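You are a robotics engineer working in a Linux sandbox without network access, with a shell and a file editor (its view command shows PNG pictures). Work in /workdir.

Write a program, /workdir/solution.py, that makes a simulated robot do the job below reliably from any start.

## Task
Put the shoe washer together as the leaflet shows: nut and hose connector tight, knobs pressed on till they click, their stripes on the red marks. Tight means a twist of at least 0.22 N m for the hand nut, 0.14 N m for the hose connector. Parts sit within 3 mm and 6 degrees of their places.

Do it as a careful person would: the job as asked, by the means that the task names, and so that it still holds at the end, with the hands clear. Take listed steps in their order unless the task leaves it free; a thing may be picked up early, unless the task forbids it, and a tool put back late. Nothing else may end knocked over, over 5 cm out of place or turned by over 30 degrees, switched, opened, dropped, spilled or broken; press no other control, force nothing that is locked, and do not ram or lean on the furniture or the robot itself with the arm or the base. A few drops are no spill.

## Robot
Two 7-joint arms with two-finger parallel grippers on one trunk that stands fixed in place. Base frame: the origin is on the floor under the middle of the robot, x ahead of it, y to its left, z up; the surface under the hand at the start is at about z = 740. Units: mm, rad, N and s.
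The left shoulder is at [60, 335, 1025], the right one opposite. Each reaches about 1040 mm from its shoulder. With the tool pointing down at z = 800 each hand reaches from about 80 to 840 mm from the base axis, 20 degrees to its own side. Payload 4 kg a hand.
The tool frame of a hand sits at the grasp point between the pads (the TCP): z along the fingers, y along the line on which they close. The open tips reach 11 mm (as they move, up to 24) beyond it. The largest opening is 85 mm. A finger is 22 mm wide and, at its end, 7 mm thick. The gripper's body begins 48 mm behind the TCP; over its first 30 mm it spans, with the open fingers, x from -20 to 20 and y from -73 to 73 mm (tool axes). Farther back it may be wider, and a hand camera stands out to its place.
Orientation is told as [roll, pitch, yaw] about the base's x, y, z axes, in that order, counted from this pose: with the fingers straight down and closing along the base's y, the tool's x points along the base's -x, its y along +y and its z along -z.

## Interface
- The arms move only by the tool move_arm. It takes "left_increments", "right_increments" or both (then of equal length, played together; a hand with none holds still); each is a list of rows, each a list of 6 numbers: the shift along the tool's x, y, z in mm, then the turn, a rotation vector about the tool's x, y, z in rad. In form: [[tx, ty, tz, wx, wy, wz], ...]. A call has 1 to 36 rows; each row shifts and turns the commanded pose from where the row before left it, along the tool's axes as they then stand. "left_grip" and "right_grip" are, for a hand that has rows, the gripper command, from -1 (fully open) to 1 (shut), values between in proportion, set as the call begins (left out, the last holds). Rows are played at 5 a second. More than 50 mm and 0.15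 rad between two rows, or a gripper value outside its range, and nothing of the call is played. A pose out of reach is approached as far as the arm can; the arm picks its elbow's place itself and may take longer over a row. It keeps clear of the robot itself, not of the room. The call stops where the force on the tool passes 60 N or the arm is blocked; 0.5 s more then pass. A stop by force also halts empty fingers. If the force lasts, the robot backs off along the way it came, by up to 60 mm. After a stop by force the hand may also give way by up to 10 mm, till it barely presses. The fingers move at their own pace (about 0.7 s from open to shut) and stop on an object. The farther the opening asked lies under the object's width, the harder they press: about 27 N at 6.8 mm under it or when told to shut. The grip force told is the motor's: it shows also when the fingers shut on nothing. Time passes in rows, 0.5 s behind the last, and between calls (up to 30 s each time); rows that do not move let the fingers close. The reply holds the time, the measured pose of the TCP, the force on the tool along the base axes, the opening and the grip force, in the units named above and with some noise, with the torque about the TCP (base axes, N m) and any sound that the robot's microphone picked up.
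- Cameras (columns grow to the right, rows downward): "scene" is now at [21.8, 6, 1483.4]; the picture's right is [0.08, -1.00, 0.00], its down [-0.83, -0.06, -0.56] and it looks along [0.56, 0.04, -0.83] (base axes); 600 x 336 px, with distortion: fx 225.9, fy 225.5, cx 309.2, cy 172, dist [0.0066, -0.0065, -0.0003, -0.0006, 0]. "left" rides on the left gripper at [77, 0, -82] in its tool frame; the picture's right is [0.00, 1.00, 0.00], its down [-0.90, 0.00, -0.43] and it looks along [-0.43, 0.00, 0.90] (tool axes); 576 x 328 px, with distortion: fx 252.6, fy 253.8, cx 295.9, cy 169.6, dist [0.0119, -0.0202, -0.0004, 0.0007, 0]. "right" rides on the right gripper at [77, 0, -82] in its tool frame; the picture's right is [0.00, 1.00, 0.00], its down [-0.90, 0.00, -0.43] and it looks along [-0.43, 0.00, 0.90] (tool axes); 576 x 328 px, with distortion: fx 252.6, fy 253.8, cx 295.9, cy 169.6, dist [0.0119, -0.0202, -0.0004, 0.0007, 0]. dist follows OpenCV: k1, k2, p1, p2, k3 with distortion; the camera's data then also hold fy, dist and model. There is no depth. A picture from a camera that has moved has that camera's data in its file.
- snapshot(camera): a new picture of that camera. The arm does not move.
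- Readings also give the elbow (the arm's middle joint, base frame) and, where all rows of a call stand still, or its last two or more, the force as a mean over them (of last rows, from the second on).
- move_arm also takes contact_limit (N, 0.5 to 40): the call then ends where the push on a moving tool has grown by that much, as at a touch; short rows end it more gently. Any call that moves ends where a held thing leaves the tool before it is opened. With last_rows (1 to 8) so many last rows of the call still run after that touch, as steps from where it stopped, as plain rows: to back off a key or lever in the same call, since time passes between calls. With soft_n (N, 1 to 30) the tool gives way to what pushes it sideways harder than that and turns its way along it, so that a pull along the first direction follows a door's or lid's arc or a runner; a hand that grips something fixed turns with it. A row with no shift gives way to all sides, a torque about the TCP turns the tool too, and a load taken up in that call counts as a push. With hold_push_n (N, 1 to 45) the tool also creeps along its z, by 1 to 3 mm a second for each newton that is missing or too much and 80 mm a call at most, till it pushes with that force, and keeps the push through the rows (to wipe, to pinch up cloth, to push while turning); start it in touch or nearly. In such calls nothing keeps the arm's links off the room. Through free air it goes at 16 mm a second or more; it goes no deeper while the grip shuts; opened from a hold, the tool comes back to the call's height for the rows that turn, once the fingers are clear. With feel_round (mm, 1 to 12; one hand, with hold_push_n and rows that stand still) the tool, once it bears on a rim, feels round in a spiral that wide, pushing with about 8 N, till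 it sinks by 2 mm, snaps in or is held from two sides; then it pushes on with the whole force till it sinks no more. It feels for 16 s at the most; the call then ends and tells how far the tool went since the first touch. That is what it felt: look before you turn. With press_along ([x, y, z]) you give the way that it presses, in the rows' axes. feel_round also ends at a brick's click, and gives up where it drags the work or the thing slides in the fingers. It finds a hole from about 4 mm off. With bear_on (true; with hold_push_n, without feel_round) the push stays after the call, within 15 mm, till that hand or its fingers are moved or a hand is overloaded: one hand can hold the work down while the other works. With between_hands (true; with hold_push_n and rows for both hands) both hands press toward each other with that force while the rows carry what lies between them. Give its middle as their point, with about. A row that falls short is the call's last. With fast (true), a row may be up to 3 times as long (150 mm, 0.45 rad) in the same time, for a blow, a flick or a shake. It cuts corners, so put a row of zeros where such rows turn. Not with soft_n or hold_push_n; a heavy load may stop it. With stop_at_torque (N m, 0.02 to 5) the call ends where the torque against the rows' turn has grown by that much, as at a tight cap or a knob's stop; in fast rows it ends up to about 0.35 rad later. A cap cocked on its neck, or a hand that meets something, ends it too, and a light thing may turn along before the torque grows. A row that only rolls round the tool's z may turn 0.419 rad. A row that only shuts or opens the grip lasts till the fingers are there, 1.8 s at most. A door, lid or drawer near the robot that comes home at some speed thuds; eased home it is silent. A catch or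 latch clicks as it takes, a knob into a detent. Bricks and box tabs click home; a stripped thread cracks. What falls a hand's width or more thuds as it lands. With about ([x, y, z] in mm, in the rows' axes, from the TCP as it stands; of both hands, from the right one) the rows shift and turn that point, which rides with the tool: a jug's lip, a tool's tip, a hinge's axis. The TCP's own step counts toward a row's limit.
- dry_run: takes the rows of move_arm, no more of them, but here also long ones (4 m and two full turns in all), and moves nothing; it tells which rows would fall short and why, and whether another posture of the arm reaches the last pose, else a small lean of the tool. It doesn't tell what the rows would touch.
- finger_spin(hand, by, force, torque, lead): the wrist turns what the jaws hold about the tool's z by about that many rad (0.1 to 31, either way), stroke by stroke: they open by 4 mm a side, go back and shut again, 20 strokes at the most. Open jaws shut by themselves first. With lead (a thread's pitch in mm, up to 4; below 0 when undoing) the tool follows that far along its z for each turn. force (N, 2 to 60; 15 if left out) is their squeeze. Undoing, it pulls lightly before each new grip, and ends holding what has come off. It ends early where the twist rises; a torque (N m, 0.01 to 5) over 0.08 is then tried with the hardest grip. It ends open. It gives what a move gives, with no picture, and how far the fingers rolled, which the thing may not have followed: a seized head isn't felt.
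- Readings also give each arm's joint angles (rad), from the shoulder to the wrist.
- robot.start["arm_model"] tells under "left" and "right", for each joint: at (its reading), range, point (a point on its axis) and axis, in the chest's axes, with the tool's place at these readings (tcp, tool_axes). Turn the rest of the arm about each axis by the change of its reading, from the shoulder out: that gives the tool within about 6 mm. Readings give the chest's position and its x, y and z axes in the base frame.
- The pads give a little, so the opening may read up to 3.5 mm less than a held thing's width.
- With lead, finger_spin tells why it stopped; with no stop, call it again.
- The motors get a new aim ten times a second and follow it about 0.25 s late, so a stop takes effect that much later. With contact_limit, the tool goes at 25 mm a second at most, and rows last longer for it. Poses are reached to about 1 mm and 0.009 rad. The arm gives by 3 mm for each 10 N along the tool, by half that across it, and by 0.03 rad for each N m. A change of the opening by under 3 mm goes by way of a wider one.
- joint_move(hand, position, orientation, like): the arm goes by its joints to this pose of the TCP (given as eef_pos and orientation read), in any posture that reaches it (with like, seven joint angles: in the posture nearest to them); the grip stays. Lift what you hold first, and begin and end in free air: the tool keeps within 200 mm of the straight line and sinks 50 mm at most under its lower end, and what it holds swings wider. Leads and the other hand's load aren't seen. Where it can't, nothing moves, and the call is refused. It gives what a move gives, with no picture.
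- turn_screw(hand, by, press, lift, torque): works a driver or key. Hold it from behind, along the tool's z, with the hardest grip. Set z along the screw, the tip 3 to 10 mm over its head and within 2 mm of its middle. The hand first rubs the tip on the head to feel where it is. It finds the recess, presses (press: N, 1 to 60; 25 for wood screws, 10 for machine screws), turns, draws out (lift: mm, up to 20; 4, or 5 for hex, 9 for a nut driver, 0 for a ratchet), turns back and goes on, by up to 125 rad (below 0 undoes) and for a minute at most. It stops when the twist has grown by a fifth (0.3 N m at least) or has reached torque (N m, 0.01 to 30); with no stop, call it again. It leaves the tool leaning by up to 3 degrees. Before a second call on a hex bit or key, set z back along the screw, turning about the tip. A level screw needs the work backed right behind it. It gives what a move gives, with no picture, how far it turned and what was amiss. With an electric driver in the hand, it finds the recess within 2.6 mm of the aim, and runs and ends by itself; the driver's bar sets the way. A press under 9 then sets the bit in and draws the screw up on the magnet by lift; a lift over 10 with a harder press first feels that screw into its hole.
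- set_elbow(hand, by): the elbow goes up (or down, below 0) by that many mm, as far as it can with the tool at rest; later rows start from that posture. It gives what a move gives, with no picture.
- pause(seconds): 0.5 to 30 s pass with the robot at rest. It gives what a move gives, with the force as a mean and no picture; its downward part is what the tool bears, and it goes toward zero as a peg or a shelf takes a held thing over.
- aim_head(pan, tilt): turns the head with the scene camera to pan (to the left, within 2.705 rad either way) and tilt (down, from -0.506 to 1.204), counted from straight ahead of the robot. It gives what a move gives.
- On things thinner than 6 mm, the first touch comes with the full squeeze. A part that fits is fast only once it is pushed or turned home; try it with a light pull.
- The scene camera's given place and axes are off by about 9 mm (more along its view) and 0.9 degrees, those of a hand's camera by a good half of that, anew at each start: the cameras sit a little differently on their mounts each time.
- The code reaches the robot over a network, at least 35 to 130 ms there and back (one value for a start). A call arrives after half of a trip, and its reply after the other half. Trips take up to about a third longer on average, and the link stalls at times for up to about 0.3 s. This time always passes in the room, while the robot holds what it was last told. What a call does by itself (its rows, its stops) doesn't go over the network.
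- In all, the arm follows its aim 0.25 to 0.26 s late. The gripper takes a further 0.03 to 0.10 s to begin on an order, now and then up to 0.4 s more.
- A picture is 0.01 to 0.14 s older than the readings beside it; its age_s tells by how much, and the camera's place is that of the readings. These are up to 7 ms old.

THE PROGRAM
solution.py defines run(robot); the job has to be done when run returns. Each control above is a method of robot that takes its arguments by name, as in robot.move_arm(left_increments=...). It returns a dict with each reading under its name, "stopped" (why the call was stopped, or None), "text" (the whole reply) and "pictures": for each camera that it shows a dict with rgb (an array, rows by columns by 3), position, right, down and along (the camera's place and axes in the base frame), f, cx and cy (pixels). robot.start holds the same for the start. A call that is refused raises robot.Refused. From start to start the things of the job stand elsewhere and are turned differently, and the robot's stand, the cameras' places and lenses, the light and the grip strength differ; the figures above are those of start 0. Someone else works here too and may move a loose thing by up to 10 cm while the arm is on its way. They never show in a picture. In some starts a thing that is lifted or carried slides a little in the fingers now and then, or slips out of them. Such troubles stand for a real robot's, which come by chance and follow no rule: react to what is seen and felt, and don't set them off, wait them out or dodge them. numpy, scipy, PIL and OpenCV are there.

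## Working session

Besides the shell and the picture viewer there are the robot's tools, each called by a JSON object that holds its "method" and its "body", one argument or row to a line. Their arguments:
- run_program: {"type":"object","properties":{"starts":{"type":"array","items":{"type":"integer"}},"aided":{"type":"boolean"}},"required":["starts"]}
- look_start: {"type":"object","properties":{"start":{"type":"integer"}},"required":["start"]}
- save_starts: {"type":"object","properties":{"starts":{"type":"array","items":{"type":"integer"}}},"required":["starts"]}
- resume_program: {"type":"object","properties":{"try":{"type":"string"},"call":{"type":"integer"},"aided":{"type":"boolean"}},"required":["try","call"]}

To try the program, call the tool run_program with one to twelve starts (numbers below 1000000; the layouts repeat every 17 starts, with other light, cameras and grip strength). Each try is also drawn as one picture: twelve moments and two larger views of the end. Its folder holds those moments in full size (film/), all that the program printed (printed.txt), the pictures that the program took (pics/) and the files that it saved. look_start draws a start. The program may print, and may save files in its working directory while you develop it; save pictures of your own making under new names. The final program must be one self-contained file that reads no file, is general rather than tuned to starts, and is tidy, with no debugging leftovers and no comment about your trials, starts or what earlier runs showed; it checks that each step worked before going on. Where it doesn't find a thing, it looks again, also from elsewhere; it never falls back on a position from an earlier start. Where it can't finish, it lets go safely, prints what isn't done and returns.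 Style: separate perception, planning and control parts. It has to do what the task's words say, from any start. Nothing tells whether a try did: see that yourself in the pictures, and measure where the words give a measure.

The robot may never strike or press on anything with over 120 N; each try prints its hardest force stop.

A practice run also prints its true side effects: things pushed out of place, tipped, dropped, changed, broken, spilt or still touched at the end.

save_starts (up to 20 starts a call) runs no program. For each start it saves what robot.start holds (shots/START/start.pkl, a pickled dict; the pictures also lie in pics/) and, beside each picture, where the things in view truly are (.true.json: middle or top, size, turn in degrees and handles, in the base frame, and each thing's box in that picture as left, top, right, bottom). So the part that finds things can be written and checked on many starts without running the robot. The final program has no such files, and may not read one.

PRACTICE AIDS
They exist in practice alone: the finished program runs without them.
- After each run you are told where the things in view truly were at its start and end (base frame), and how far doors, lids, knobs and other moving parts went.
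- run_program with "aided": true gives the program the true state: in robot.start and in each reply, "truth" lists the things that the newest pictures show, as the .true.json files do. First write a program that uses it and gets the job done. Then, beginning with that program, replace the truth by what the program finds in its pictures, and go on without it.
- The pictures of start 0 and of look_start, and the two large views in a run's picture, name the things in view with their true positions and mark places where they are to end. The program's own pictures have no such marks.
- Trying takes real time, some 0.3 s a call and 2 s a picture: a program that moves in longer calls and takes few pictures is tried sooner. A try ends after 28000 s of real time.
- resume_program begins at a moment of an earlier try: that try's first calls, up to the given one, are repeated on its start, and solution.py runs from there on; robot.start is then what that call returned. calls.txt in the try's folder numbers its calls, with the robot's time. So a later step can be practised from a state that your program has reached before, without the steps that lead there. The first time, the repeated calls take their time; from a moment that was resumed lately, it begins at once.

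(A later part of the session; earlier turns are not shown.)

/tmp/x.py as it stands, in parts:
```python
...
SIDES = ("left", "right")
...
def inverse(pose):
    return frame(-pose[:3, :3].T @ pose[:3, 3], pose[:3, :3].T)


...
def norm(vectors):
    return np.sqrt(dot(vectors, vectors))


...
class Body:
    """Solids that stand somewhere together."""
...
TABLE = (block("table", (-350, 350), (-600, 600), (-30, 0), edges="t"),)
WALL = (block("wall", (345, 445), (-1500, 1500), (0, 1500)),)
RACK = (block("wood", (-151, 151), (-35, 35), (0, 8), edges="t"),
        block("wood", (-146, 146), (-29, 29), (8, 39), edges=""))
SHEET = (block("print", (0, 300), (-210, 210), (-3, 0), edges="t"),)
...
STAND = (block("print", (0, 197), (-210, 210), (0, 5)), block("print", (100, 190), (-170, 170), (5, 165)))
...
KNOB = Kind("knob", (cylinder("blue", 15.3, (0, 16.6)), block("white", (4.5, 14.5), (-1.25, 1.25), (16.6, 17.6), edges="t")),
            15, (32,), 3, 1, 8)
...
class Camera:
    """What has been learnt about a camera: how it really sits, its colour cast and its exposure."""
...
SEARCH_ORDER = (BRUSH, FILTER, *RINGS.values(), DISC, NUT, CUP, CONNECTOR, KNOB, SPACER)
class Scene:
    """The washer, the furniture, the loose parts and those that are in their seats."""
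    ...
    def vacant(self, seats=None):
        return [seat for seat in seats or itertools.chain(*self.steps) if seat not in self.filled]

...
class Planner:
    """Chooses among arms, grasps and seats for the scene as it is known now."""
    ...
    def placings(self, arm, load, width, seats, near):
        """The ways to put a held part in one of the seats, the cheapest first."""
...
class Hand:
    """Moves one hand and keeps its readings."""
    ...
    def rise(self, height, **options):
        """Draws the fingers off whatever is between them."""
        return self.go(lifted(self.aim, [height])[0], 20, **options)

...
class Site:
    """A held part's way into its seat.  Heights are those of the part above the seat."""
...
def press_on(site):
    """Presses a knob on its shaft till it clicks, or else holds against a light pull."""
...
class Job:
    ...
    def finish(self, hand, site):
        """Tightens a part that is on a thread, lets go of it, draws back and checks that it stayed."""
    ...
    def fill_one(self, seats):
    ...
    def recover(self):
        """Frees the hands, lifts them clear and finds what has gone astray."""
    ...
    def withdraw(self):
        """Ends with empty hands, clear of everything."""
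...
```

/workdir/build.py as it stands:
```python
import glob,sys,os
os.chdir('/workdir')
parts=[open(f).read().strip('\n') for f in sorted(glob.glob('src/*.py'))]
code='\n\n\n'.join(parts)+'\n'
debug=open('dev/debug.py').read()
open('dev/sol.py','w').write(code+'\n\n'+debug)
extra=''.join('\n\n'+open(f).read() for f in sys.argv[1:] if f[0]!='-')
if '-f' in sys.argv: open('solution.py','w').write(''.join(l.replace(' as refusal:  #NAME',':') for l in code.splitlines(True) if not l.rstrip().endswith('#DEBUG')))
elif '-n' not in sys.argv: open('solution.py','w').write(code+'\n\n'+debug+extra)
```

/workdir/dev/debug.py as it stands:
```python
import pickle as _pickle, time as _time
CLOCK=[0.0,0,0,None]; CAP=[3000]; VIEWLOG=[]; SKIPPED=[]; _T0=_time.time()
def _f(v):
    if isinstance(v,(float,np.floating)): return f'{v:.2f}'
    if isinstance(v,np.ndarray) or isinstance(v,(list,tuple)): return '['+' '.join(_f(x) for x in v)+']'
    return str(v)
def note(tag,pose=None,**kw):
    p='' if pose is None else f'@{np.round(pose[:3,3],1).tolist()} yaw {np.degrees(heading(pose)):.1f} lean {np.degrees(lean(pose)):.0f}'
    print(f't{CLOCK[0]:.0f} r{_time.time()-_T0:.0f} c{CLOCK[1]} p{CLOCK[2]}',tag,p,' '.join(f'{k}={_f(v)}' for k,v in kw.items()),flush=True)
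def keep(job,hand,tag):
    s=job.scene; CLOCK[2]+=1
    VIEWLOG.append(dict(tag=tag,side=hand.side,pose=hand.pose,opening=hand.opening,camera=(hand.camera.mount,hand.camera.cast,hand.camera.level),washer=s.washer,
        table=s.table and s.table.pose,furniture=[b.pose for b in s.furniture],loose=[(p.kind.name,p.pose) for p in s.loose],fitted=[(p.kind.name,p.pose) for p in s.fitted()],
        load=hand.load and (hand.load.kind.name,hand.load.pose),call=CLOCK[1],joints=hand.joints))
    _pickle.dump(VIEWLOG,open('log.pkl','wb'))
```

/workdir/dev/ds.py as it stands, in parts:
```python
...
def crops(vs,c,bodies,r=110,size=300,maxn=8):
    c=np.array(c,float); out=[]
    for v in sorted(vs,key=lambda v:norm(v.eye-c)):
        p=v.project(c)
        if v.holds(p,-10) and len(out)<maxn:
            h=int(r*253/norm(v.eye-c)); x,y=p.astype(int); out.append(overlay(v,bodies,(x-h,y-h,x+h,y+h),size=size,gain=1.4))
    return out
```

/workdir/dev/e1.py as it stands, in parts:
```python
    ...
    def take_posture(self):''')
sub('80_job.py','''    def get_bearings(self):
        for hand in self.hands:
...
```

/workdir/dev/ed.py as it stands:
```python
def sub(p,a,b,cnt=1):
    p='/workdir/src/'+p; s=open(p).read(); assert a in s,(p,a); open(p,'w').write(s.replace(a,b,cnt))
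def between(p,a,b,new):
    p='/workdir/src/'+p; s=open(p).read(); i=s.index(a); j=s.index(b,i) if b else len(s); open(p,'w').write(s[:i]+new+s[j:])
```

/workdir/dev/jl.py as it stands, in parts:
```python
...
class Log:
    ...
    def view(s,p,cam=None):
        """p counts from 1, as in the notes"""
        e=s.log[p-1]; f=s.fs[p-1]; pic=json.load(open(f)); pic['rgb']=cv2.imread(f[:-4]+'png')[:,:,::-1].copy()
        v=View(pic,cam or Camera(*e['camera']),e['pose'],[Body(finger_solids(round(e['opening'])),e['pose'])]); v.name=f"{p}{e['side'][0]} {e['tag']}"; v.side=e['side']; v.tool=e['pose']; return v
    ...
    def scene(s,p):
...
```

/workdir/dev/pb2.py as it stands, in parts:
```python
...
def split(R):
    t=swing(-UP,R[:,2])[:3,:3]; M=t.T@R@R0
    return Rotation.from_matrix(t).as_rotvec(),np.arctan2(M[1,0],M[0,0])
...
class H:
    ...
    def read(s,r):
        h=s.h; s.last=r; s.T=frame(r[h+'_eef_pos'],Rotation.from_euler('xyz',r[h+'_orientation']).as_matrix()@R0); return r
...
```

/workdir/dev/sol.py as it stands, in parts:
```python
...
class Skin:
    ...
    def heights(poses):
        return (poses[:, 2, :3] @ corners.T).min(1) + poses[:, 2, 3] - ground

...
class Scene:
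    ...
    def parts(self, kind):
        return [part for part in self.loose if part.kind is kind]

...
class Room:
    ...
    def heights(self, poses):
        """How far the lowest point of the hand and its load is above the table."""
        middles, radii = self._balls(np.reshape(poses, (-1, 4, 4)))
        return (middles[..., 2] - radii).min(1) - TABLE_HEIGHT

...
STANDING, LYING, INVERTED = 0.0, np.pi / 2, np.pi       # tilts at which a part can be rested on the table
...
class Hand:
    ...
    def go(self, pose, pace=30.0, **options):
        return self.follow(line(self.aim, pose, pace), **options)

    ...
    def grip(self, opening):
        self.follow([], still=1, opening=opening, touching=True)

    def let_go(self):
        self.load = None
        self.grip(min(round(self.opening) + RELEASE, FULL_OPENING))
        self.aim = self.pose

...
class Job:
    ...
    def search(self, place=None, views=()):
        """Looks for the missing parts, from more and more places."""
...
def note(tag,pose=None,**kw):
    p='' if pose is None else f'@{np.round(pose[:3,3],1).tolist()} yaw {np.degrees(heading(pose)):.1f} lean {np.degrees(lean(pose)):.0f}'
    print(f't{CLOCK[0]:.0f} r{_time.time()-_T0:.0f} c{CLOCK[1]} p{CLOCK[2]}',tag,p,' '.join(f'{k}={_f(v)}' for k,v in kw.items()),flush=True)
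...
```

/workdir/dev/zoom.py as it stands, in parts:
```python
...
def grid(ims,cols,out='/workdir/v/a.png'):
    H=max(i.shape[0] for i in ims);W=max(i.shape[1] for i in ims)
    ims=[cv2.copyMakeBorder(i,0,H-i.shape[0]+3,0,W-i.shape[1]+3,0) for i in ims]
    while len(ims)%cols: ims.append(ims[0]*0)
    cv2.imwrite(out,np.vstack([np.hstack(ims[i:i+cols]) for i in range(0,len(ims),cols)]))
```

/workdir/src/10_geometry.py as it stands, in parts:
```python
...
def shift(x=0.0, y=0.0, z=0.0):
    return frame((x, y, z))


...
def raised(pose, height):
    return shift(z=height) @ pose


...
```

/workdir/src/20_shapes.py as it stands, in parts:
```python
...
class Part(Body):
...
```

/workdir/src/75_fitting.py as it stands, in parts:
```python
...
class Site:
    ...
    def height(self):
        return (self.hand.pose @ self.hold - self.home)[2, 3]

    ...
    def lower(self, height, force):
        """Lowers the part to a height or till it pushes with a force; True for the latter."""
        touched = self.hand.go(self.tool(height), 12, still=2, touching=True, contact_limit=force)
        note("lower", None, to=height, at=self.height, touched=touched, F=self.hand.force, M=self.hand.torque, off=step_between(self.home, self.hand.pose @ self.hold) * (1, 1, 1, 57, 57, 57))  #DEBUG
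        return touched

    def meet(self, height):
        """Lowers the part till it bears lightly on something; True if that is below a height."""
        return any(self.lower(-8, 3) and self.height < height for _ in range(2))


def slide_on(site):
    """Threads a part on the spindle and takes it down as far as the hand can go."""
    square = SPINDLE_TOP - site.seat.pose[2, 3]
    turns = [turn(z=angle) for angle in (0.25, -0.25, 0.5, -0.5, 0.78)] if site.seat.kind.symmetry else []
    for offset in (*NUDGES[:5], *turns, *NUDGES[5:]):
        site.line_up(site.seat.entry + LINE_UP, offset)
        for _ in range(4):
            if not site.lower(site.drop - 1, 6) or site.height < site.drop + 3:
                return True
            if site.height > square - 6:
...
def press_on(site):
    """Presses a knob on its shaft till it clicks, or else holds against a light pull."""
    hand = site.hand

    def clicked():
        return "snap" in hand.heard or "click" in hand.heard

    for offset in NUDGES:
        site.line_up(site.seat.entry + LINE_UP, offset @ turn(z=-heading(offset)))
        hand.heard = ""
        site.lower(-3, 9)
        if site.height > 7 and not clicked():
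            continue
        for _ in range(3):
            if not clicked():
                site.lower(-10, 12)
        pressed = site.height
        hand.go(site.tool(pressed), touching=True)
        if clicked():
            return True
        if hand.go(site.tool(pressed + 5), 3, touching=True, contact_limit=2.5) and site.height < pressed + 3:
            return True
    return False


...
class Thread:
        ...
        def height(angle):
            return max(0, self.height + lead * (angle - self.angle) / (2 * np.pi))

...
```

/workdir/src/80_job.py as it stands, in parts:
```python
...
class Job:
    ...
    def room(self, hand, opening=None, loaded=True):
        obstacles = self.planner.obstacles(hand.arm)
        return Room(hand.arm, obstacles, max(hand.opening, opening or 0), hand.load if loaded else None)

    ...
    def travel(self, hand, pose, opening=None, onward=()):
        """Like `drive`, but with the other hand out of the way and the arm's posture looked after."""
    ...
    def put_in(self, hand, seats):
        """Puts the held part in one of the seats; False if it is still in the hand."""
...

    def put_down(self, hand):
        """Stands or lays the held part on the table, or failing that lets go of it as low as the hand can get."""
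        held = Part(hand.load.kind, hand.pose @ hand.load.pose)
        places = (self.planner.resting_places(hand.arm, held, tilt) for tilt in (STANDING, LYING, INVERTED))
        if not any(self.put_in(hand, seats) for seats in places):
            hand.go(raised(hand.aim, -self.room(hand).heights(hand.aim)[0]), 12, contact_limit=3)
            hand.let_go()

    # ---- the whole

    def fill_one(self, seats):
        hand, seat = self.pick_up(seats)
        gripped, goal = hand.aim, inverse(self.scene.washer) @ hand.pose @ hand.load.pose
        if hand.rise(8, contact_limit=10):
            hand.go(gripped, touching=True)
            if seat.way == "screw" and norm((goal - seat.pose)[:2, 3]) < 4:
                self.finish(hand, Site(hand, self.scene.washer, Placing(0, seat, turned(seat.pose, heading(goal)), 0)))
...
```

```bash
cd /workdir; cat src/45_scene.py src/50_paths.py
```

```text
# ======================================================================================
# Perception: what is known of the scene
# ======================================================================================

# The plainest parts are sought first, since each one found accounts for some of the pictures.
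SEARCH_ORDER = (BRUSH, FILTER, *RINGS.values(), DISC, NUT, CUP, CONNECTOR, KNOB, SPACER)


class Scene:
    """The washer, the furniture, the loose parts and those that are in their seats."""

    def __init__(self, washer):
        self.washer, self.steps = washer, leaflet_steps()
        self.table, self.loose = None, []
        self.furniture = [Body(WALL, frame(washer[:3, 3] + (70, 0, 0)))]    # till it has been seen
        self.plain = []     # the parts that have stood on the bare table from the first: one view tells their pose
        self.filled = {}    # for each filled seat, its part's pose in the washer's frame
        self.blanks = {kind: [] for kind in SEARCH_ORDER}   # where a part was believed to be, but wasn't

    def fitted(self, without=None):
        return [Part(seat.kind, self.washer @ pose) for seat, pose in self.filled.items() if seat is not without]

    def fixed(self):
        return [Body(WASHER_HULL, self.washer), *self.furniture, *self.fitted()]

    def bodies(self, *without):
        return [*self.fixed(), *(part for part in self.loose if part not in without)]

    @contextmanager
    def without(self, part):
        """The scene as it will be once a part has been taken away."""
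        loose, self.loose = self.loose, [other for other in self.loose if other is not part]
        yield
        self.loose = loose

    def vacant(self, seats=None):
        return [seat for seat in seats or itertools.chain(*self.steps) if seat not in self.filled]

    def parts(self, kind):
        return [part for part in self.loose if part.kind is kind]

    def missing(self):
        """How many parts of each kind are neither in a seat nor known to lie about."""
        wanted = [seat.kind for seat in self.vacant()]
        counts = {kind: wanted.count(kind) - len(self.parts(kind)) for kind in SEARCH_ORDER}
        return {kind: count for kind, count in counts.items() if count > 0}

    def stands_free(self, part):
        return (part.is_upright and abs(part.above_table) < 0.5
                and all(body.distance(part.pose[:3, 3]) > 5 for body in self.fixed()))

    def orient(self, views, tub_views):
        """Settles the side that the console is on and fits washer, cameras and furniture."""
        self.washer = facing([*views, *tub_views], self.washer)
        cameras = list({id(view.camera): view.camera for view in tub_views}.values())
        near = [view for view in views if norm((view.eye - self.washer[:3, 3])[:2]) < 330]
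        fit = fit_edges([*tub_views, *near], Body(WASHER, self.washer), np.multiply(LEVEL, 3), (3, 2, 1.5),
                        cameras=cameras)
        note("orient", fit.pose, share=fit.share, mounts=[step_between(np.eye(4), c.mount) * (1, 1, 1, 57, 57, 57) for c in cameras])  #DEBUG
        self.washer = fit.pose
        self.table, self.furniture = find_furniture([Sight(view, self.fixed()[:1]) for view in views], self.washer)

    def forget_gone(self, views, but=None):
        """Forgets the loose parts that fresh views show not to be where they were, and gives them."""
        sights = [Sight(view, self.bodies()) for view in views]
        agreements = [match(part, sights, new=False) for part in self.loose]
        gone = [part for part, agreement in zip(self.loose, agreements)
                if agreement.views > 0.7 and agreement.overlap < 0.3 and part is not but]
        for part, agreement in zip(self.loose, agreements):  #DEBUG
            if agreement.views > 0.7 and agreement.overlap < 0.45: note("weak " + part.kind.name, part.pose, overlap=agreement.overlap, views=agreement.views)  #DEBUG
        self.loose = [part for part in self.loose if part not in gone]
        return gone

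    def seek_missing(self, views):
        bodies = self.bodies()
        sights = [Sight(view, bodies) for view in views]
        for kind, count in self.missing().items():
            before = len(self.loose)  #DEBUG
            self.loose += find(kind, sights, self.table, bodies, count, self.blanks[kind])
            for part in self.loose[before:]: note("found " + kind.name, part.pose, m=getattr(part, "m", None) and (part.m.overlap, part.m.views, part.share))  #DEBUG

    def reassess(self, part, views):
        """Works out a loose part's pose anew from close views; forgets the part if it isn't there."""
        bodies = self.bodies(part)
        sights = [Sight(view, bodies) for view in views]
        place, fit = part.middle, estimate(part.kind, part.middle, sights, bodies, [part.pose])
        agreement = match(Part(part.kind, fit.pose), sights, new=False)
        note("reassess " + part.kind.name, fit.pose, share=fit.share, overlap=agreement.overlap, moved=gap(part.pose, fit.pose))  #DEBUG
        part.pose, part.views = fit.pose, views
        if agreement.overlap < 0.45 or fit.share < 0.35 or collides(part, bodies):
            self.loose.remove(part)
            self.blanks[part.kind].append(place)

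    def confirm(self, part, view):
        """Corrects a loose part's pose, if a fresh view shows it about where it was."""
        bodies = self.bodies(part)
        fit = measure(part, [*part.views, view], bodies)
        seen = Part(part.kind, fit.pose)
        agreement = match(seen, [Sight(view, bodies)], new=False)
        share = fit_edges([view], seen, np.multiply(LEVEL, 0.3), (1.5,), bodies).share
        note("confirm " + part.kind.name, fit.pose, share=share, overlap=agreement.overlap, views=agreement.views, moved=step_between(part.pose, fit.pose) * (1, 1, 1, 57, 57, 57))  #DEBUG
        moved = norm(seen.middle - part.middle)
        # The hand's shadow dulls the colours, so crisp edges make up for a poor overlap.
        least_overlap = 0.2 if part.views and moved < 1.5 else max(0.3, 1 - share)
        if share < 0.55 or moved > 10 or agreement.overlap < least_overlap:
            return False
        part.pose = fit.pose
        return True

    def track_washer(self, view, others=()):
        """Follows the washer, which isn't fixed to the table; False if the view doesn't show it as expected."""
        for spread, reaches in ((2, (3, 2, 1.5)), (10, (16, 10, 6, 3, 2, 1.5))):
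            fit = fit_edges([view], Body(WASHER, self.washer), np.multiply(LEVEL, spread), reaches,
                            [*self.fitted(), *others])
            note("washer", None, share=fit.share, moved=step_between(self.washer, fit.pose)[[0, 1, 5]] * (1, 1, 57), doubt=fit.doubt[[0, 1, 5]] * (1, 1, 57))  #DEBUG
            if fit.share > 0.65:
                step = abs(step_between(self.washer, fit.pose))
                if np.any((step > np.multiply(LEVEL, 0.9) + 3 * fit.doubt)[[0, 1, 5]]):
                    self.washer = fit.pose
                return True
        return False

    def seat_error(self, seat, views, likeness=0.15):
        """The step from a filled seat to its part as the views show it; None if the part isn't there."""
        part = Part(seat.kind, self.washer @ self.filled[seat])
        bodies = [Body(WASHER, self.washer), *self.fitted(seat)]
        start = aligned(part, views, bodies) if seat.kind is KNOB else part
        fit = fit_edges(views, start, (1, 1, 2, 1e-5, 1e-5, 0.1), (4, 2, 1.5), bodies)
        agreement = match(Part(seat.kind, fit.pose), [Sight(view, bodies) for view in views], new=False)
        note("seated " + seat.kind.name, None, share=fit.share, overlap=agreement.overlap, views=agreement.views, error=step_between(part.pose, fit.pose)[[0, 1, 2, 5]] * (1, 1, 1, 57))  #DEBUG
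        return step_between(part.pose, fit.pose) if agreement.overlap * fit.share > likeness else None
# ======================================================================================
# Planning: reach, room and paths
# ======================================================================================

CRUISE = 195.0          # across the table the hand and its load keep this far above it
ROOMY = 30.0            # more room than this is not told apart


def eased(distance, angle, pace=30.0):
    """Shares of a move, one for each row, that start and end gently."""
    count = int(np.ceil(max(distance / pace, angle / 0.09))) + 1
    even = np.arange(1, count + 1) / count
    return even * even * (3 - 2 * even)


def line(start, end, pace=30.0):
    """Poses along the straight way, without the start."""
    return np.array([blend(start, end, share) for share in eased(*gap(start, end), pace)])


def downward(spin=0.0, tilt=0.0):
    """The tool pointing down, tilted toward its camera's side and then turned about the upright."""
    return turn(z=spin) @ turn(y=np.pi + tilt)


class Arm:
    """An arm's reach, worked out for the posture with the elbow up."""

    def __init__(self, side, start):
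        model = start["arm_model"][side]
        points = np.array(model["point"])
        self.side, self.sign = side, 1 if side == "left" else -1
        self.shoulder = start["chest position"] + points[1] @ np.array(start["chest axes"])
        self.upper, self.fore = norm(points[3] - points[1]), norm(points[5] - points[3])
        self.hand = norm(model["tcp"] - points[5])
        self.rest = shift(*self.shoulder + (320, 270 * self.sign, 95)) @ downward(np.pi, 0.2)

    def joints(self, positions, directions):
        """Wrist, elbow and the wrist's hinge for places and directions of the tool."""
        wrist = positions - self.hand * directions
        span, toward = norm(wrist - self.shoulder)[..., None], unit(wrist - self.shoulder)
        along = (self.upper ** 2 - self.fore ** 2 + span ** 2) / (2 * span)
        out = np.sqrt(np.maximum(self.upper ** 2 - along ** 2, 0))
        elbow = self.shoulder + along * toward + out * unit(UP - toward * toward[..., 2:])
        return wrist, elbow, unit(np.cross(wrist - elbow, directions))

    def bearing(self, pose):
        """The heading from the shoulder to the wrist."""
        x, y, _ = pose[:3, 3] - self.hand * pose[:3, 2] - self.shoulder
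        return np.arctan2(y, x)

    def posture(self, pose):
        """Rough joint angles, with the elbow up and ahead, for a tool that points down on that bearing."""
        return [-self.sign * self.bearing(pose), 0.2, 0.0, 1.1, 0.0, 1.75, 0.0]

    def perches(self, pose):
        """Poses near the shoulder, and about on the bearing of a pose, in which the arm can change its posture."""
        bearing = self.sign * np.clip(self.sign * self.bearing(pose), -0.9, 1.2)
        return [shift(*self.shoulder) @ turn(z=bearing + aside) @ shift(radius) @ downward(np.pi)
                for aside in (0, 0.5, -0.5) for radius in (400, 350)]

    def lean_out(self, poses):
        """How far the upper arm leans toward the hand; where it stands upright the arm may wind itself up."""
        wrist, elbow, _ = self.joints(poses[..., :3, 3], poses[..., :3, 2])
        return dot(elbow - self.shoulder, unit((wrist - self.shoulder) * (1, 1, 0))) / self.upper

    def roll(self, poses):
        """The last joint's angle."""
        hinge = self.joints(poses[..., :3, 3], poses[..., :3, 2])[2]
        return np.arctan2(-dot(hinge, poses[..., :3, 0]), -dot(hinge, poses[..., :3, 1]))

    def strain(self, poses):
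        """0 for poses well within reach, rising to 1 at its bounds."""
        wrist, elbow, _ = self.joints(poses[..., :3, 3], poses[..., :3, 2])
        span = norm(wrist - self.shoulder)
        bend = np.arccos(np.clip(dot(unit(wrist - elbow), poses[..., :3, 2]), -1, 1))
        stretch = self.upper + self.fore - 14
        return np.max([np.zeros_like(span), 1 + (span - stretch) / 45, 1 + (275 - span) / 45,
                       1 + (bend - 1.95) / 0.15, 1 + (0.3 - bend) / 0.2, 1 + (abs(self.roll(poses)) - 2.8) / 0.4,
                       1 + (150 - norm((wrist - self.shoulder)[..., :2])) / 60], axis=0)

    def arc(self, start, end, pace=30.0):
        """Poses along a straight way on which the last joint turns evenly, so never past its ends."""
        rolls = self.roll(start), self.roll(end)
        angle = abs(rolls[1] - rolls[0]) + norm(end[:3, 2] - start[:3, 2])
        while True:
            shares = np.r_[0, eased(gap(start, end)[0], angle, pace)][:, None]
            positions = start[:3, 3] + shares * (end[:3, 3] - start[:3, 3])
            z = unit(start[:3, 2] + shares * (end[:3, 2] - start[:3, 2]))
            hinge, roll = self.joints(positions, z)[2], rolls[0] + shares * (rolls[1] - rolls[0])
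            y = -np.cos(roll) * hinge - np.sin(roll) * np.cross(z, hinge)
            poses = np.tile(np.eye(4), (len(shares), 1, 1))
            poses[:, :3] = np.stack([np.cross(y, z), y, z, positions], -1)
            turns = np.arccos(np.clip((np.sum(poses[1:, :3, :3] * poses[:-1, :3, :3], (1, 2)) - 1) / 2, -1, 1))
            if turns.max() < 0.14 or angle > 15:
                return poses[1:]
            angle = max(angle, 0.09 * len(turns)) * 1.25


class Room:
    """What a hand has to keep clear of, and the ways that it has."""

    def __init__(self, arm, bodies, opening, load=None):
        self.arm, self.bodies = arm, bodies
        self.spheres = hand_spheres(round(opening))
        if load is not None:
            self.spheres = np.vstack([self.spheres, np.c_[apply(load.pose, load.kind.spheres[:, :3]),
                                                          load.kind.spheres[:, 3]]])

    def _balls(self, poses):
        wrist, elbow, _ = self.arm.joints(poses[:, :3, 3], poses[:, :3, 2])
        forearm = wrist[:, None] + np.linspace(0.2, 1, 5)[:, None] * (elbow - wrist)[:, None]
        middles = np.einsum("nij,kj->nki", poses[:, :3, :3], self.spheres[:, :3]) + poses[:, None, :3, 3]
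        return np.concatenate([middles, forearm], 1), np.r_[self.spheres[:, 3], 55, 60, 65, 70, 75]

    def heights(self, poses):
        """How far the lowest point of the hand and its load is above the table."""
        middles, radii = self._balls(np.reshape(poses, (-1, 4, 4)))
        return (middles[..., 2] - radii).min(1) - TABLE_HEIGHT

    def clearance(self, poses):
        """The room round the hand at each pose; the table is known so well that a third will do."""
        poses = np.asarray(poses)
        middles, radii = self._balls(poses.reshape(-1, 4, 4))
        radii = np.broadcast_to(radii, middles.shape[:2])
        room = np.minimum(3 * (middles[..., 2] - radii - TABLE_HEIGHT), ROOMY)
        for body in self.bodies:
            low, high = body.bounds
            near = np.all(abs(middles - (low + high) / 2) < (high - low) / 2 + radii[..., None] + ROOMY, axis=-1)
            if near.any():
                room[near] = np.minimum(room[near], body.distance(middles[near]) - radii[near])
        return room.min(1).reshape(poses.shape[:-2])

    def allows(self, poses, room, strain=1.0):
        return self.arm.strain(poses).max() <= strain and bool(np.all(self.clearance(poses) >= room))

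    def _climbs(self, pose, height):
        """Ways from a pose up to a height: straight, slanting toward the shoulder, or along the tool."""
        rise = height - self.heights(pose)[0]
        strain = max(1.0, self.arm.strain(pose) + 0.1)
        room = min(self.clearance(pose) - 1.5, 12)
        inward = unit((self.arm.shoulder - pose[:3, 3]) * (1, 1, 0))
        if rise <= 0:
            yield pose, np.zeros((0, 4, 4))
            return
        backward = -pose[:3, 2] * (1, 1, 0) / max(-pose[2, 2], 0.5)
        drifts = [0 * inward, 0.35 * inward, backward, 0.8 * inward, -0.4 * inward]
        drifts += [0.5 * apply(turn(z=angle), inward) for angle in (1.0, -1.0, 2.0, -2.0)]
        choices = itertools.product(drifts, (0, 0.3, 0.55))
        for drift, tilt in sorted(choices, key=lambda choice: norm(choice[0]) + 1.5 * choice[1]):
            top = frame(pose[:3, 3] + rise * (UP + drift), (turn(*np.cross(UP, inward) * tilt) @ pose)[:3, :3])
            top = raised(top, height - self.heights(top)[0])
            if self.arm.strain(top) <= 1:
                way = line(pose, top, 22)
                if self.allows(way, np.minimum(room + norm(way[:, :3, 3] - pose[:3, 3]) / 25, 12), strain):
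                    yield top, way

    def routes(self, start, end):
        """Ways from one pose to another, the plainest first; each is a table of poses."""
        strain = max(1.0, self.arm.strain(start) + 0.1, self.arm.strain(end) + 0.1)
        lowest = min(self.heights([start, end]))
        if lowest >= CRUISE or norm((end - start)[:2, 3]) < 90:
            way = self.arm.arc(start, end)
            room = min(self.clearance([start, end]).min() - 1.5, 15)
            if self.allows(way, room, strain) and self.heights(way).min() > min(lowest, CRUISE) - 12:
                yield way
        for height in (CRUISE, TUB_TOP + 16, TUB_TOP + 45, TUB_TOP + 80, TUB_TOP + 120):
            ups = list(itertools.islice(self._climbs(start, height), 3))
            downs = list(itertools.islice(self._climbs(end, height), 3)) if ups else []
            for (first, up), (last, down) in itertools.product(ups, downs):
                room = min(self.clearance([first, last]).min() - 1.5, 18)
                for across in self._crossings(first, last):
                    if self.allows(across, room, strain) and self.heights(across).min() > CRUISE - 25:
                        yield np.concatenate([up, across, down[-2::-1], end[None]])
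                        break

    def _crossings(self, first, last):
        direct = self.arm.arc(first, last)
        yield direct
        middle = direct[len(direct) // 2]
        outward = unit((middle[:3, 3] - self.arm.shoulder) * (1, 1, 0))
        for out, up in ((0, 40), (-100, 20), (100, 20), (-180, 60)):
            via = shift(*out * outward + up * UP) @ middle
            yield np.concatenate([self.arm.arc(first, via), self.arm.arc(via, last)])


def viewpoints(room, target, distance, current, wish=UP, roll=None, earlier=(), floor=0.0):
    """Tool poses from which the camera sees a point, the best first.

    `wish` is the direction to look from, `roll` the last joint's angle to prefer, and `earlier` are
    places that it has been seen from and that the new one is to differ from.  The hand stays
    `floor` above the table.
    """
    directions = [UP] + [tilted(tilt, spin) for tilt in (0.25, 0.5, 0.8) for spin in np.arange(12) * np.pi / 6]
    poses, costs = [], []
    for direction, reach in itertools.product(directions, (distance, distance * 1.35)):
        if first_hit(room.bodies, target + direction * reach, -direction[None])[0] < reach - 25:
            continue
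        likeness = sum(ramp(norm(direction - unit(place - target)), 0.6, 0.1) for place in earlier)
        for spin in np.arange(12) * np.pi / 6:
            camera = shift(*target + direction * reach) @ swing(UP, direction) @ downward(spin)
            poses.append(camera @ inverse(CAMERA_ON_TOOL))
            costs.append(2 * norm(direction - wish) + 2 * likeness + 2 * (reach / distance - 1))
    if not poses:
        return []
    poses, arm = np.array(poses), room.arm
    strain, rolls = arm.strain(poses), arm.roll(poses)
    costs += 0.5 * strain + 0.5 * (1 + poses[:, 2, 2]) + norm(poses[:, :3, 3] - current[:3, 3]) / 600
    costs += ramp(arm.lean_out(poses), 0.2, -0.1)
    costs += 0.12 * abs(rolls - arm.roll(current)) if roll is None else 0.6 * abs(rolls - roll)
    poses = poses[np.argsort(costs)][strain[np.argsort(costs)] < 0.9]
    return poses[(room.clearance(poses) >= 20) & (room.heights(poses) >= floor)] if len(poses) else []
```

```bash
cd /workdir/dev; cat ed.py; cp -r ../src ../src_023; cat > /tmp/e.py <<'EOF'
from ed import *
sub('75_fitting.py','''        return any(self.lower(-8, 3) and self.height < height for _ in range(2))
''','''        return any(self.lower(-8, 3) and self.height < height for _ in range(2))

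    def grip_anew(self, height):
        """Lets go of a part that is borne by its seat, and grips it as one that stands at a height."""
        hand, load = self.hand, self.hand.load
        hand.go(self.tool(self.height), touching=True)
        hand.let_go()
        hand.go(self.tool(height), still=1)
        hand.grip(0)
        hand.load = load
        note("gripped anew", None, at=self.height, w=hand.opening, F=hand.force)  #DEBUG
''')
sub('75_fitting.py','''        for _ in range(3):
            if not clicked():
                site.lower(-10, 12)
''','''        for _ in range(3):
            if not clicked() and site.height < -1.5:    # it has ridden up in the fingers
                site.grip_anew(2)
            if not clicked():
                site.lower(-10, 12)
''')
between('80_job.py','    def put_down(self, hand):','    # ---- the whole','''    def put_down(self, hand):
        """Stands or lays the held part on the table; failing that, it is lowered over a free place and let go."""
        tool, held = hand.pose, Part(hand.load.kind, hand.pose @ hand.load.pose)
        places = partial(self.planner.resting_places, hand.arm, held)
        if any(self.put_in(hand, places(tilt)) for tilt in (STANDING, LYING, INVERTED)):
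            return
        for seat in places(STANDING)[::8]:
            over = shift(*(self.scene.washer @ seat.pose - held.pose)[:3, 3]) @ tool
            if self.travel(hand, raised(over, 40 - self.room(hand).heights(over)[0])):
                break
        hand.go(raised(hand.aim, -self.room(hand).heights(hand.aim)[0]), 12, contact_limit=3)
        hand.let_go()

''')
EOF
PYTHONPATH=. python3 /tmp/e.py; cd ..; diff -r src_023 src
```

```text
def sub(p,a,b,cnt=1):
    p='/workdir/src/'+p; s=open(p).read(); assert a in s,(p,a); open(p,'w').write(s.replace(a,b,cnt))
def between(p,a,b,new):
    p='/workdir/src/'+p; s=open(p).read(); i=s.index(a); j=s.index(b,i) if b else len(s); open(p,'w').write(s[:i]+new+s[j:])
diff -r src_023/75_fitting.py src/75_fitting.py
53a54,63
>     def grip_anew(self, height):
>         """Lets go of a part that is borne by its seat, and grips it as one that stands at a height."""
>         hand, load = self.hand, self.hand.load
>         hand.go(self.tool(self.height), touching=True)
>         hand.let_go()
>         hand.go(self.tool(height), still=1)
>         hand.grip(0)
>         hand.load = load
>         note("gripped anew", None, at=self.height, w=hand.opening, F=hand.force)  #DEBUG
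> 
100a111,112
>             if not clicked() and site.height < -1.5:    # it has ridden up in the fingers
>                 site.grip_anew(2)
diff -r src_023/80_job.py src/80_job.py
331,336c331,341
<         """Stands or lays the held part on the table, or failing that lets go of it as low as the hand can get."""
<         held = Part(hand.load.kind, hand.pose @ hand.load.pose)
<         places = (self.planner.resting_places(hand.arm, held, tilt) for tilt in (STANDING, LYING, INVERTED))
<         if not any(self.put_in(hand, seats) for seats in places):
<             hand.go(raised(hand.aim, -self.room(hand).heights(hand.aim)[0]), 12, contact_limit=3)
<             hand.let_go()
---
>         """Stands or lays the held part on the table; failing that, it is lowered over a free place and let go."""
>         tool, held = hand.pose, Part(hand.load.kind, hand.pose @ hand.load.pose)
>         places = partial(self.planner.resting_places, hand.arm, held)
>         if any(self.put_in(hand, places(tilt)) for tilt in (STANDING, LYING, INVERTED)):
>             return
>         for seat in places(STANDING)[::8]:
>             over = shift(*(self.scene.washer @ seat.pose - held.pose)[:3, 3]) @ tool
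>             if self.travel(hand, raised(over, 40 - self.room(hand).heights(over)[0])):
>                 break
>         hand.go(raised(hand.aim, -self.room(hand).heights(hand.aim)[0]), 12, contact_limit=3)
>         hand.let_go()
```

```bash
cd /workdir; cat > dev/x_knob.py <<'EOF'
def _restore(robot, logfile, p, start):
    log = _pickle.loads(logfile); e = log[p - 1]
    class R:
        Refused = robot.Refused
        def __getattr__(s, n): return getattr(robot, n)
    r = R(); r.start = {**_pickle.loads(start), **robot.start}
    job = Job.__new__(Job); job.hands = [Hand(r, s) for s in SIDES]; job.pending = None; job.first_views = []
    kinds = {k.name: k for k in SEARCH_ORDER}
    for h in job.hands:
        h.camera = Camera(*[x for x in log[:p] if x['side'] == h.side][-1]['camera'])
    sc = job.scene = Scene(e['washer']); sc.table = Body(TABLE, e['table'])
    sc.furniture = [Body(k, q) for k, q in zip((WALL, SHEET, STAND, RACK, RACK), e['furniture'])]
    sc.loose = [Part(kinds[k], q) for k, q in e['loose']]; sc.plain = [*sc.loose]
    for k, q in e['fitted']:
        loc = inverse(e['washer']) @ q
        sc.filled[min((t for t in sc.vacant() if t.kind is kinds[k]), key=lambda t: norm((t.pose - loc)[:3, 3]))] = loc
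    job.planner = Planner(sc, [h.arm for h in job.hands])
    hand = next(h for h in job.hands if h.side == e['side'])
    if e['load']: hand.load = Part(kinds[e['load'][0]], e['load'][1]); hand.width = 0
    return job, hand
def run(robot):
    job, hand = _restore(robot, _LOG, 94, _START); sc = job.scene
    step = next(s for s in sc.steps if s[0].kind is KNOB)
    if _MODE == 'A':
        placing = job.planner.placings(hand.arm, hand.load, hand.opening, step[:1], hand.aim)[0]
        site = job.pending = Site(hand, sc.washer, placing)
        print('pressed', press_on(site)); job.finish(hand, site)
    else:
        hand.rise(50); hand.load.pose = shift(z=-5.5) @ hand.load.pose
        job.put_in = lambda *a: False
        job.put_down(hand); del job.put_in
        note('PUT DOWN', hand.pose); job.recover(); job.fill_one(sc.vacant(step))
    job.withdraw()
EOF
cat > dev/mk.py <<'EOF'
import pickle,sys
log=pickle.load(open('/workdir/runs/023_start222/log.pkl','rb'))[:94]
keep=[i for s in('left','right') for i in [max(j for j,x in enumerate(log) if x['side']==s)]]
log=[x if i in keep else {'side':''} for i,x in enumerate(log)]
st=pickle.load(open('/workdir/shots/0/start.pkl','rb'))
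open('/tmp/x.py','w').write(f"_LOG={pickle.dumps(log)!r}\n_START={pickle.dumps({'arm_model':st['arm_model']})!r}\n_MODE={sys.argv[1]!r}\n"+open('/workdir/dev/x_knob.py').read())
EOF
python3 dev/mk.py A && python3 build.py /tmp/x.py && python3 -m py_compile solution.py; grep -n "SHAFTS =" src/*.py
```

```text
(no output)
```

{"method": "resume_program", "body": {
  "try": "023_start222",
  "call": 709
}}

```text
start 222: the program ran to its end; ended at 1343 s after 15 calls; force stops 0; side effects: none; picture: runs/024_start222/film.png
truly, at the start (base frame, mm): shoe washer middle [465.0, 13.0, 863.0], turned -87.0 degrees; wall brush middle [424.0, 521.0, 825.0], turned 51.0 degrees; wall brush middle [676.0, 422.0, 825.0], turned -35.0 degrees; lint filter middle [622.0, 351.0, 825.0], turned 118.0 degrees; wall brush middle [536.0, 415.0, 835.0], turned -90.0 degrees; wall brush middle [482.0, -349.0, 825.0], turned -79.0 degrees; wall brush middle [419.0, -416.0, 835.0], turned -125.0 degrees; lint filter middle [774.0, -263.0, 825.0], turned 13.0 degrees; wall brush middle [636.0, -308.0, 756.0], turned -16.0 degrees; wash disc middle [345.0, 289.0, 755.0], turned 88.0 degrees; black brush ring middle [440.0, -230.0, 755.0], turned -101.0 degrees; spindle spacer middle [583.0, 252.0, 748.0], turned 153.0 degrees; orange brush ring middle [569.0, -258.0, 755.0], turned -94.0 degrees; spindle spacer middle [456.0, 263.0, 748.0], turned -77.0 degrees; yellow brush ring middle [314.0, -264.0, 755.0], turned -87.0 degrees; soap cup middle [702.0, -188.0, 758.0], turned 177.0 degrees
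truly, at the end (base frame, mm): shoe washer middle [465.0, 13.0, 863.0], turned -87.0 degrees; wall brush middle [338.0, 97.0, 910.0], turned 49.0 degrees; wall brush middle [520.0, 107.0, 910.0], turned -42.0 degrees; lint filter middle [441.0, -123.0, 910.0], turned -177.0 degrees; wall brush middle [305.0, 4.0, 910.0], turned 93.0 degrees; wall brush middle [530.0, -75.0, 910.0], turned -132.0 degrees; wall brush middle [348.0, -86.0, 910.0], turned 138.0 degrees; lint filter middle [427.0, 145.0, 910.0], turned 3.0 degrees; wall brush middle [563.0, 18.0, 910.0], turned -86.0 degrees; wash disc middle [434.0, 11.0, 819.0], turned 93.0 degrees; black brush ring middle [434.0, 11.0, 849.0], turned -87.0 degrees; orange brush ring middle [434.0, 11.0, 895.0], turned -86.0 degrees; yellow brush ring middle [434.0, 11.0, 941.0], turned -86.0 degrees; soap cup middle [702.0, -188.0, 758.0], turned 177.0 degrees; hand nut middle [434.0, 11.0, 967.0], turned -178.0 degrees; hose connector middle [405.0, -352.0, 757.0], turned -68.0 degrees
t1325 r2184 c6 p0 lower  to=-3 at=-2.78 touched=False F=[-3.16 -0.35 1.51] M=[0.00 0.05 -0.04] off=[-0.19 -0.51 -2.78 0.08 0.16 -0.05]
t1329 r2196 c10 p0 gripped anew  at=1.72 w=32.30 F=[-0.14 0.10 0.05]
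t1330 r2202 c11 p0 HEARD  what=snap
t1330 r2202 c11 p0 lower  to=-10 at=0.62 touched=True F=[0.10 -0.60 0.80] M=[-0.02 -0.01 -0.04] off=[-0.03 -0.25 0.62 -0.00 -0.16 -0.11]
pressed True
t1334 r2212 c15 p1 washer  share=0.92 moved=[0.40 -0.42 0.04] doubt=[0.07 0.09 0.03]
t1334 r2212 c15 p1 seated knob  share=0.71 overlap=0.95 views=1.00 error=[0.24 -0.53 -0.33 0.35]
```

```bash
cd /workdir; python3 dev/mk.py B && python3 build.py /tmp/x.py && python3 -m py_compile solution.py
```

```text
(no output)
```

{"method": "resume_program", "body": {
  "try": "023_start222",
  "call": 709
}}

```text
start 222: the program ran to its end; ended at 1399 s after 43 calls; force stops 0; side effects: none; picture: runs/025_start222/film.png
truly, at the start (base frame, mm): shoe washer middle [465.0, 13.0, 863.0], turned -87.0 degrees; wall brush middle [424.0, 521.0, 825.0], turned 51.0 degrees; wall brush middle [676.0, 422.0, 825.0], turned -35.0 degrees; lint filter middle [622.0, 351.0, 825.0], turned 118.0 degrees; wall brush middle [536.0, 415.0, 835.0], turned -90.0 degrees; wall brush middle [482.0, -349.0, 825.0], turned -79.0 degrees; wall brush middle [419.0, -416.0, 835.0], turned -125.0 degrees; lint filter middle [774.0, -263.0, 825.0], turned 13.0 degrees; wall brush middle [636.0, -308.0, 756.0], turned -16.0 degrees; wash disc middle [345.0, 289.0, 755.0], turned 88.0 degrees; black brush ring middle [440.0, -230.0, 755.0], turned -101.0 degrees; spindle spacer middle [583.0, 252.0, 748.0], turned 153.0 degrees; orange brush ring middle [569.0, -258.0, 755.0], turned -94.0 degrees; spindle spacer middle [456.0, 263.0, 748.0], turned -77.0 degrees; yellow brush ring middle [314.0, -264.0, 755.0], turned -87.0 degrees; soap cup middle [702.0, -188.0, 758.0],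 turned 177.0 degrees
truly, at the end (base frame, mm): shoe washer middle [465.0, 13.0, 863.0], turned -87.0 degrees; wall brush middle [338.0, 97.0, 910.0], turned 49.0 degrees; wall brush middle [520.0, 107.0, 910.0], turned -42.0 degrees; lint filter middle [441.0, -123.0, 910.0], turned -177.0 degrees; wall brush middle [305.0, 4.0, 910.0], turned 93.0 degrees; wall brush middle [530.0, -75.0, 910.0], turned -132.0 degrees; wall brush middle [348.0, -86.0, 910.0], turned 138.0 degrees; lint filter middle [427.0, 145.0, 910.0], turned 3.0 degrees; wall brush middle [563.0, 18.0, 910.0], turned -86.0 degrees; wash disc middle [434.0, 11.0, 819.0], turned 93.0 degrees; black brush ring middle [434.0, 11.0, 849.0], turned -87.0 degrees; orange brush ring middle [434.0, 11.0, 895.0], turned -86.0 degrees; yellow brush ring middle [434.0, 11.0, 941.0], turned -86.0 degrees; soap cup middle [702.0, -188.0, 758.0], turned 177.0 degrees; hand nut middle [434.0, 11.0, 967.0], turned -178.0 degrees; hose connector middle [405.0, -352.0, 757.0], turned -68.0 degrees
t1329 r23 c7 p0 PUT DOWN @[516.9, 263.4, 763.6] yaw -131.4 lean 180 
t1332 r26 c8 p0 SEARCH  missing=[knob] place=[517.90 263.50 823.70]
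t1344 r40 c17 p3 found knob @[518.5, 264.5, 740.0] yaw 2.3 lean 0 m=[0.83 2.44 0.86]
t1356 r53 c23 p5 reassess knob @[518.0, 264.5, 740.0] yaw 3.1 lean 0 share=0.76 overlap=0.88 moved=[0.49 0.01]
t1369 r64 c26 p5 plan knob @[518.0, 264.5, 766.7] yaw 93.1 lean 180 side=left cost=0.60 slant=0.00 opening=54.00 seat=[190.00 100.00 235.00] way=click
t1369 r66 c27 p6 confirm knob @[517.7, 264.4, 740.0] yaw 3.7 lean 0 share=0.67 overlap=0.93 views=1.00 moved=[-0.32 -0.12 -0.00 0.00 0.00 0.62]
t1376 r73 c32 p6 grip  blocked=False opening=31.90 width=32.00 F=[-0.03 -0.32 -0.04] M=[0.01 -0.03 0.03] off=[0.01 0.04 -0.73 0.11 -0.00 -0.25]
t1383 r86 c37 p7 held knob  slip=[-0.04 -0.25 -0.03 0.02 -0.03 -1.66] slant=0.23 drop=0.00 w=31.90 q=[0.60 0.76 0.64 0.87 -0.43 1.61 -1.75]
t1383 r86 c37 p7 washer  share=1.00 moved=[-0.45 0.13 -0.09] doubt=[0.21 0.14 0.06]
t1386 r95 c39 p7 HEARD  what=snap
t1386 r95 c39 p7 lower  to=-3 at=-2.15 touched=False F=[-0.72 -0.39 1.58] M=[0.02 0.08 0.00] off=[-0.37 -0.20 -2.15 -0.04 -0.09 0.02]
t1390 r110 c43 p8 washer  share=0.80 moved=[-0.24 -0.05 -0.05] doubt=[0.09 0.10 0.05]
t1390 r110 c43 p8 seated knob  share=0.73 overlap=0.93 views=1.00 error=[-0.34 -0.25 -1.05 -1.72]
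```

```bash
cd /workdir; python3 - <<'EOF'
import glob,re,collections
D=collections.defaultdict(list)
for f in sorted(glob.glob('runs/02[0-3]_*/printed.txt')+glob.glob('runs/018_*/printed.txt')):
    for l in open(f):
        m=re.search(r'p(\d+) confirm (.*?) @.*share=([\d.]+) overlap=([\d.]+).*moved=\[(\S+) (\S+) (\S+)',l)
        if m: D[m[2]].append((float(m[3]),float(m[4]),f.split('/')[1][:3]+'_'+f.split('start')[1].split('/')[0],int(m[1]),round(sum(float(m[i])**2 for i in (5,6,7))**.5,1)))
for k,v in D.items():
    v.sort(); print(k,len(v),'median',v[len(v)//2][0],v[:7])
EOF
cd dev; export OMP_NUM_THREADS=1 OPENBLAS_NUM_THREADS=1; cat > /tmp/a.py <<'EOF'
from jl import *
ims=[]
for run,st,ps in ((23,222,(93,118)),(23,220,(77,80))):
    L=Log(run,st)
    for p in ps:
        sc=L.scene(p); v=L.view(p); k=min(sc.parts(KNOB),key=lambda q:norm(q.middle-v.eye))
        ims+=crops([v],k.middle,[],r=32,size=300)+crops([v],k.middle,[k],r=32,size=300)
grid(ims,4)
EOF
PYTHONPATH=. python3 /tmp/a.py; sed -n 128,140p ../src/20_shapes.py
```

```text
wash disc 30 median 0.99 [(0.96, 0.53, '021_2', 64, 0.4), (0.96, 0.61, '018_104', 27, 0.1), (0.96, 0.61, '022_2', 106, 0.4), (0.97, 0.65, '023_223', 24, 0.5), (0.97, 0.8, '018_100', 24, 1.0), (0.97, 0.85, '023_221', 29, 0.1), (0.97, 0.86, '023_218', 24, 1.1)]
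black brush ring 30 median 0.97 [(0.36, 0.58, '020_206', 34, 0.7), (0.89, 0.92, '020_208', 30, 1.0), (0.92, 0.91, '020_215', 27, 0.8), (0.94, 0.91, '018_102', 27, 1.0), (0.97, 0.91, '018_113', 27, 0.3), (0.97, 0.91, '020_209', 27, 0.3), (0.97, 0.91, '022_2', 109, 0.7)]
spacer 60 median 0.94 [(0.7, 0.84, '022_2', 128, 0.1), (0.81, 0.51, '018_102', 44, 1.2), (0.84, 0.56, '023_217', 36, 0.2), (0.85, 0.55, '023_218', 30, 0.7), (0.87, 0.42, '020_215', 30, 0.1), (0.87, 0.43, '018_113', 30, 0.5), (0.87, 0.7, '021_2', 78, 0.8)]
orange brush ring 35 median 0.97 [(0.52, 0.53, '018_103', 36, 1.1), (0.75, 0.74, '023_220', 38, 7.1), (0.84, 0.92, '023_216', 33, 0.4), (0.9, 0.86, '020_215', 33, 0.4), (0.92, 0.91, '020_209', 33, 0.5), (0.94, 0.86, '020_206', 47, 0.7), (0.94, 0.88, '018_100', 37, 0.6)]
yellow brush ring 30 median 0.97 [(0.49, 0.63, '023_223', 42, 0.5), (0.9, 0.9, '020_209', 39, 0.7), (0.9, 0.9, '022_2', 135, 0.6), (0.91, 0.89, '023_223', 45, 0.1), (0.92, 0.9, '020_211', 47, 0.5), (0.93, 0.91, '023_223', 39, 0.8), (0.95, 0.89, '018_104', 42, 0.5)]
hand nut 35 median 0.92 [(0.73, 0.88, '022_2', 148, 0.2), (0.84, 0.94, '022_2', 38, 0.8), (0.86, 0.75, '020_215', 42, 0.6), (0.86, 0.85, '018_100', 46, 0.6), (0.86, 0.93, '020_208', 45, 1.7), (0.87, 0.89, '018_102', 54, 0.7), (0.88, 0.89, '023_218', 42, 0.5)]
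wall brush 202 median 0.89 [(0.16, 0.0, '020_207', 70, 0.9), (0.33, 0.59, '020_209', 81, 2.2), (0.37, 0.48, '020_208', 89, 4.0), (0.63, 0.81, '020_209', 69, 0.8), (0.65, 0.77, '023_220', 62, 0.7), (0.69, 0.79, '020_209', 64, 0.4), (0.69, 0.83, '018_103', 75, 2.3)]
lint filter 58 median 0.84 [(0.61, 0.53, '020_205', 88, 1.2), (0.63, 0.69, '023_222', 90, 0.9), (0.67, 0.83, '018_111', 68, 1.2), (0.68, 0.69, '018_102', 80, 1.0), (0.71, 0.74, '020_215', 84, 1.0), (0.71, 0.75, '020_215', 79, 2.3), (0.71, 0.82, '023_216', 94, 2.4)]
knob 70 median 0.77 [(0.35, 0.69, '020_209', 115, 1.2), (0.45, 0.74, '018_103', 123, 4.2), (0.49, 0.85, '023_222', 112, 1.6), (0.52, 0.86, '023_222', 109, 0.7), (0.56, 0.94, '022_0', 30, 0.2), (0.58, 0.9, '020_205', 94, 0.8), (0.58, 0.92, '023_222', 93, 0.3)]
soap cup 60 median 0.93 [(0.46, 0.89, '022_2', 176, 1.0), (0.5, 0.59, '018_115', 106, 0.9), (0.5, 0.88, '022_2', 85, 35.5), (0.5, 0.93, '022_2', 186, 0.7), (0.51, 0.93, '022_2', 181, 1.5), (0.53, 0.91, '022_2', 165, 0.2), (0.55, 0.7, '020_205', 100, 4.2)]
hose connector 31 median 0.95 [(0.81, 0.9, '023_222', 124, 0.7), (0.84, 0.87, '022_0', 71, 0.5), (0.86, 0.91, '018_103', 136, 0.8), (0.87, 0.78, '022_0', 168, 0.0), (0.88, 0.89, '023_218', 98, 0.5), (0.88, 0.93, '020_210', 81, 0.3), (0.9, 0.91, '020_207', 104, 0.8)]
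             11, (16, 23), 152.5, 1, 4, (0, 8.1))
FILTER = Kind("lint filter", (block("green", (-11, 11), (-4.4, 10.8), (145, 170), corner=1.5),
                              block("green", (-20, 20), (7, 11), (0, 145)),
                              block("green", (-11, 11), (-10.5, 7), (0, 145)),
                              block("mesh", (-9, 9), (-11, -10.5), (6, 139), edges="")),
              11, (16, 23), 152.5, 1, 4, (0, 3.2))
KNOB = Kind("knob", (cylinder("blue", 15.3, (0, 16.6)), cylinder("bore", 3.6, (-0.05, 0), edges="b"),
                     block("white", (4.5, 14.5), (-1.25, 1.25), (16.6, 17.6), edges="t")), 15, (32,), 3, 1, 8)
CUP = Kind("soap cup", (Solid("pink", (18, 18), (1.5, 35.5), corner=5, hole=(15, 15, 3, 33)),
                        Solid("pink", (16.7, 16.7), (0, 1.5), corner=4, edges="b")),
           19, (36, 42.5, 45.3, 42.5), 17, 4, 16)
CONNECTOR = Kind("hose connector", (cylinder("brass", 14, (0, 13)), cylinder("brass", 7, (13, 33.4), edges="tu"),
                                    cylinder("bore", 4.3, (33.4, 33.5), edges="t")), 14, (28.5,), 2.5, 0, 24)Traceback (most recent call last):
  File "/tmp/a.py", line 1, in <module>
    from jl import *
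  File "/workdir/dev/jl.py", line 1, in <module>
    from ds import *
  File "/workdir/dev/ds.py", line 1, in <module>
    from dv import *
  File "/workdir/dev/dv.py", line 1, in <module>
    from sol import *
  File "/workdir/dev/sol.py", line 11, in <module>
    import cv2
ModuleNotFoundError: No module named 'cv2'
```

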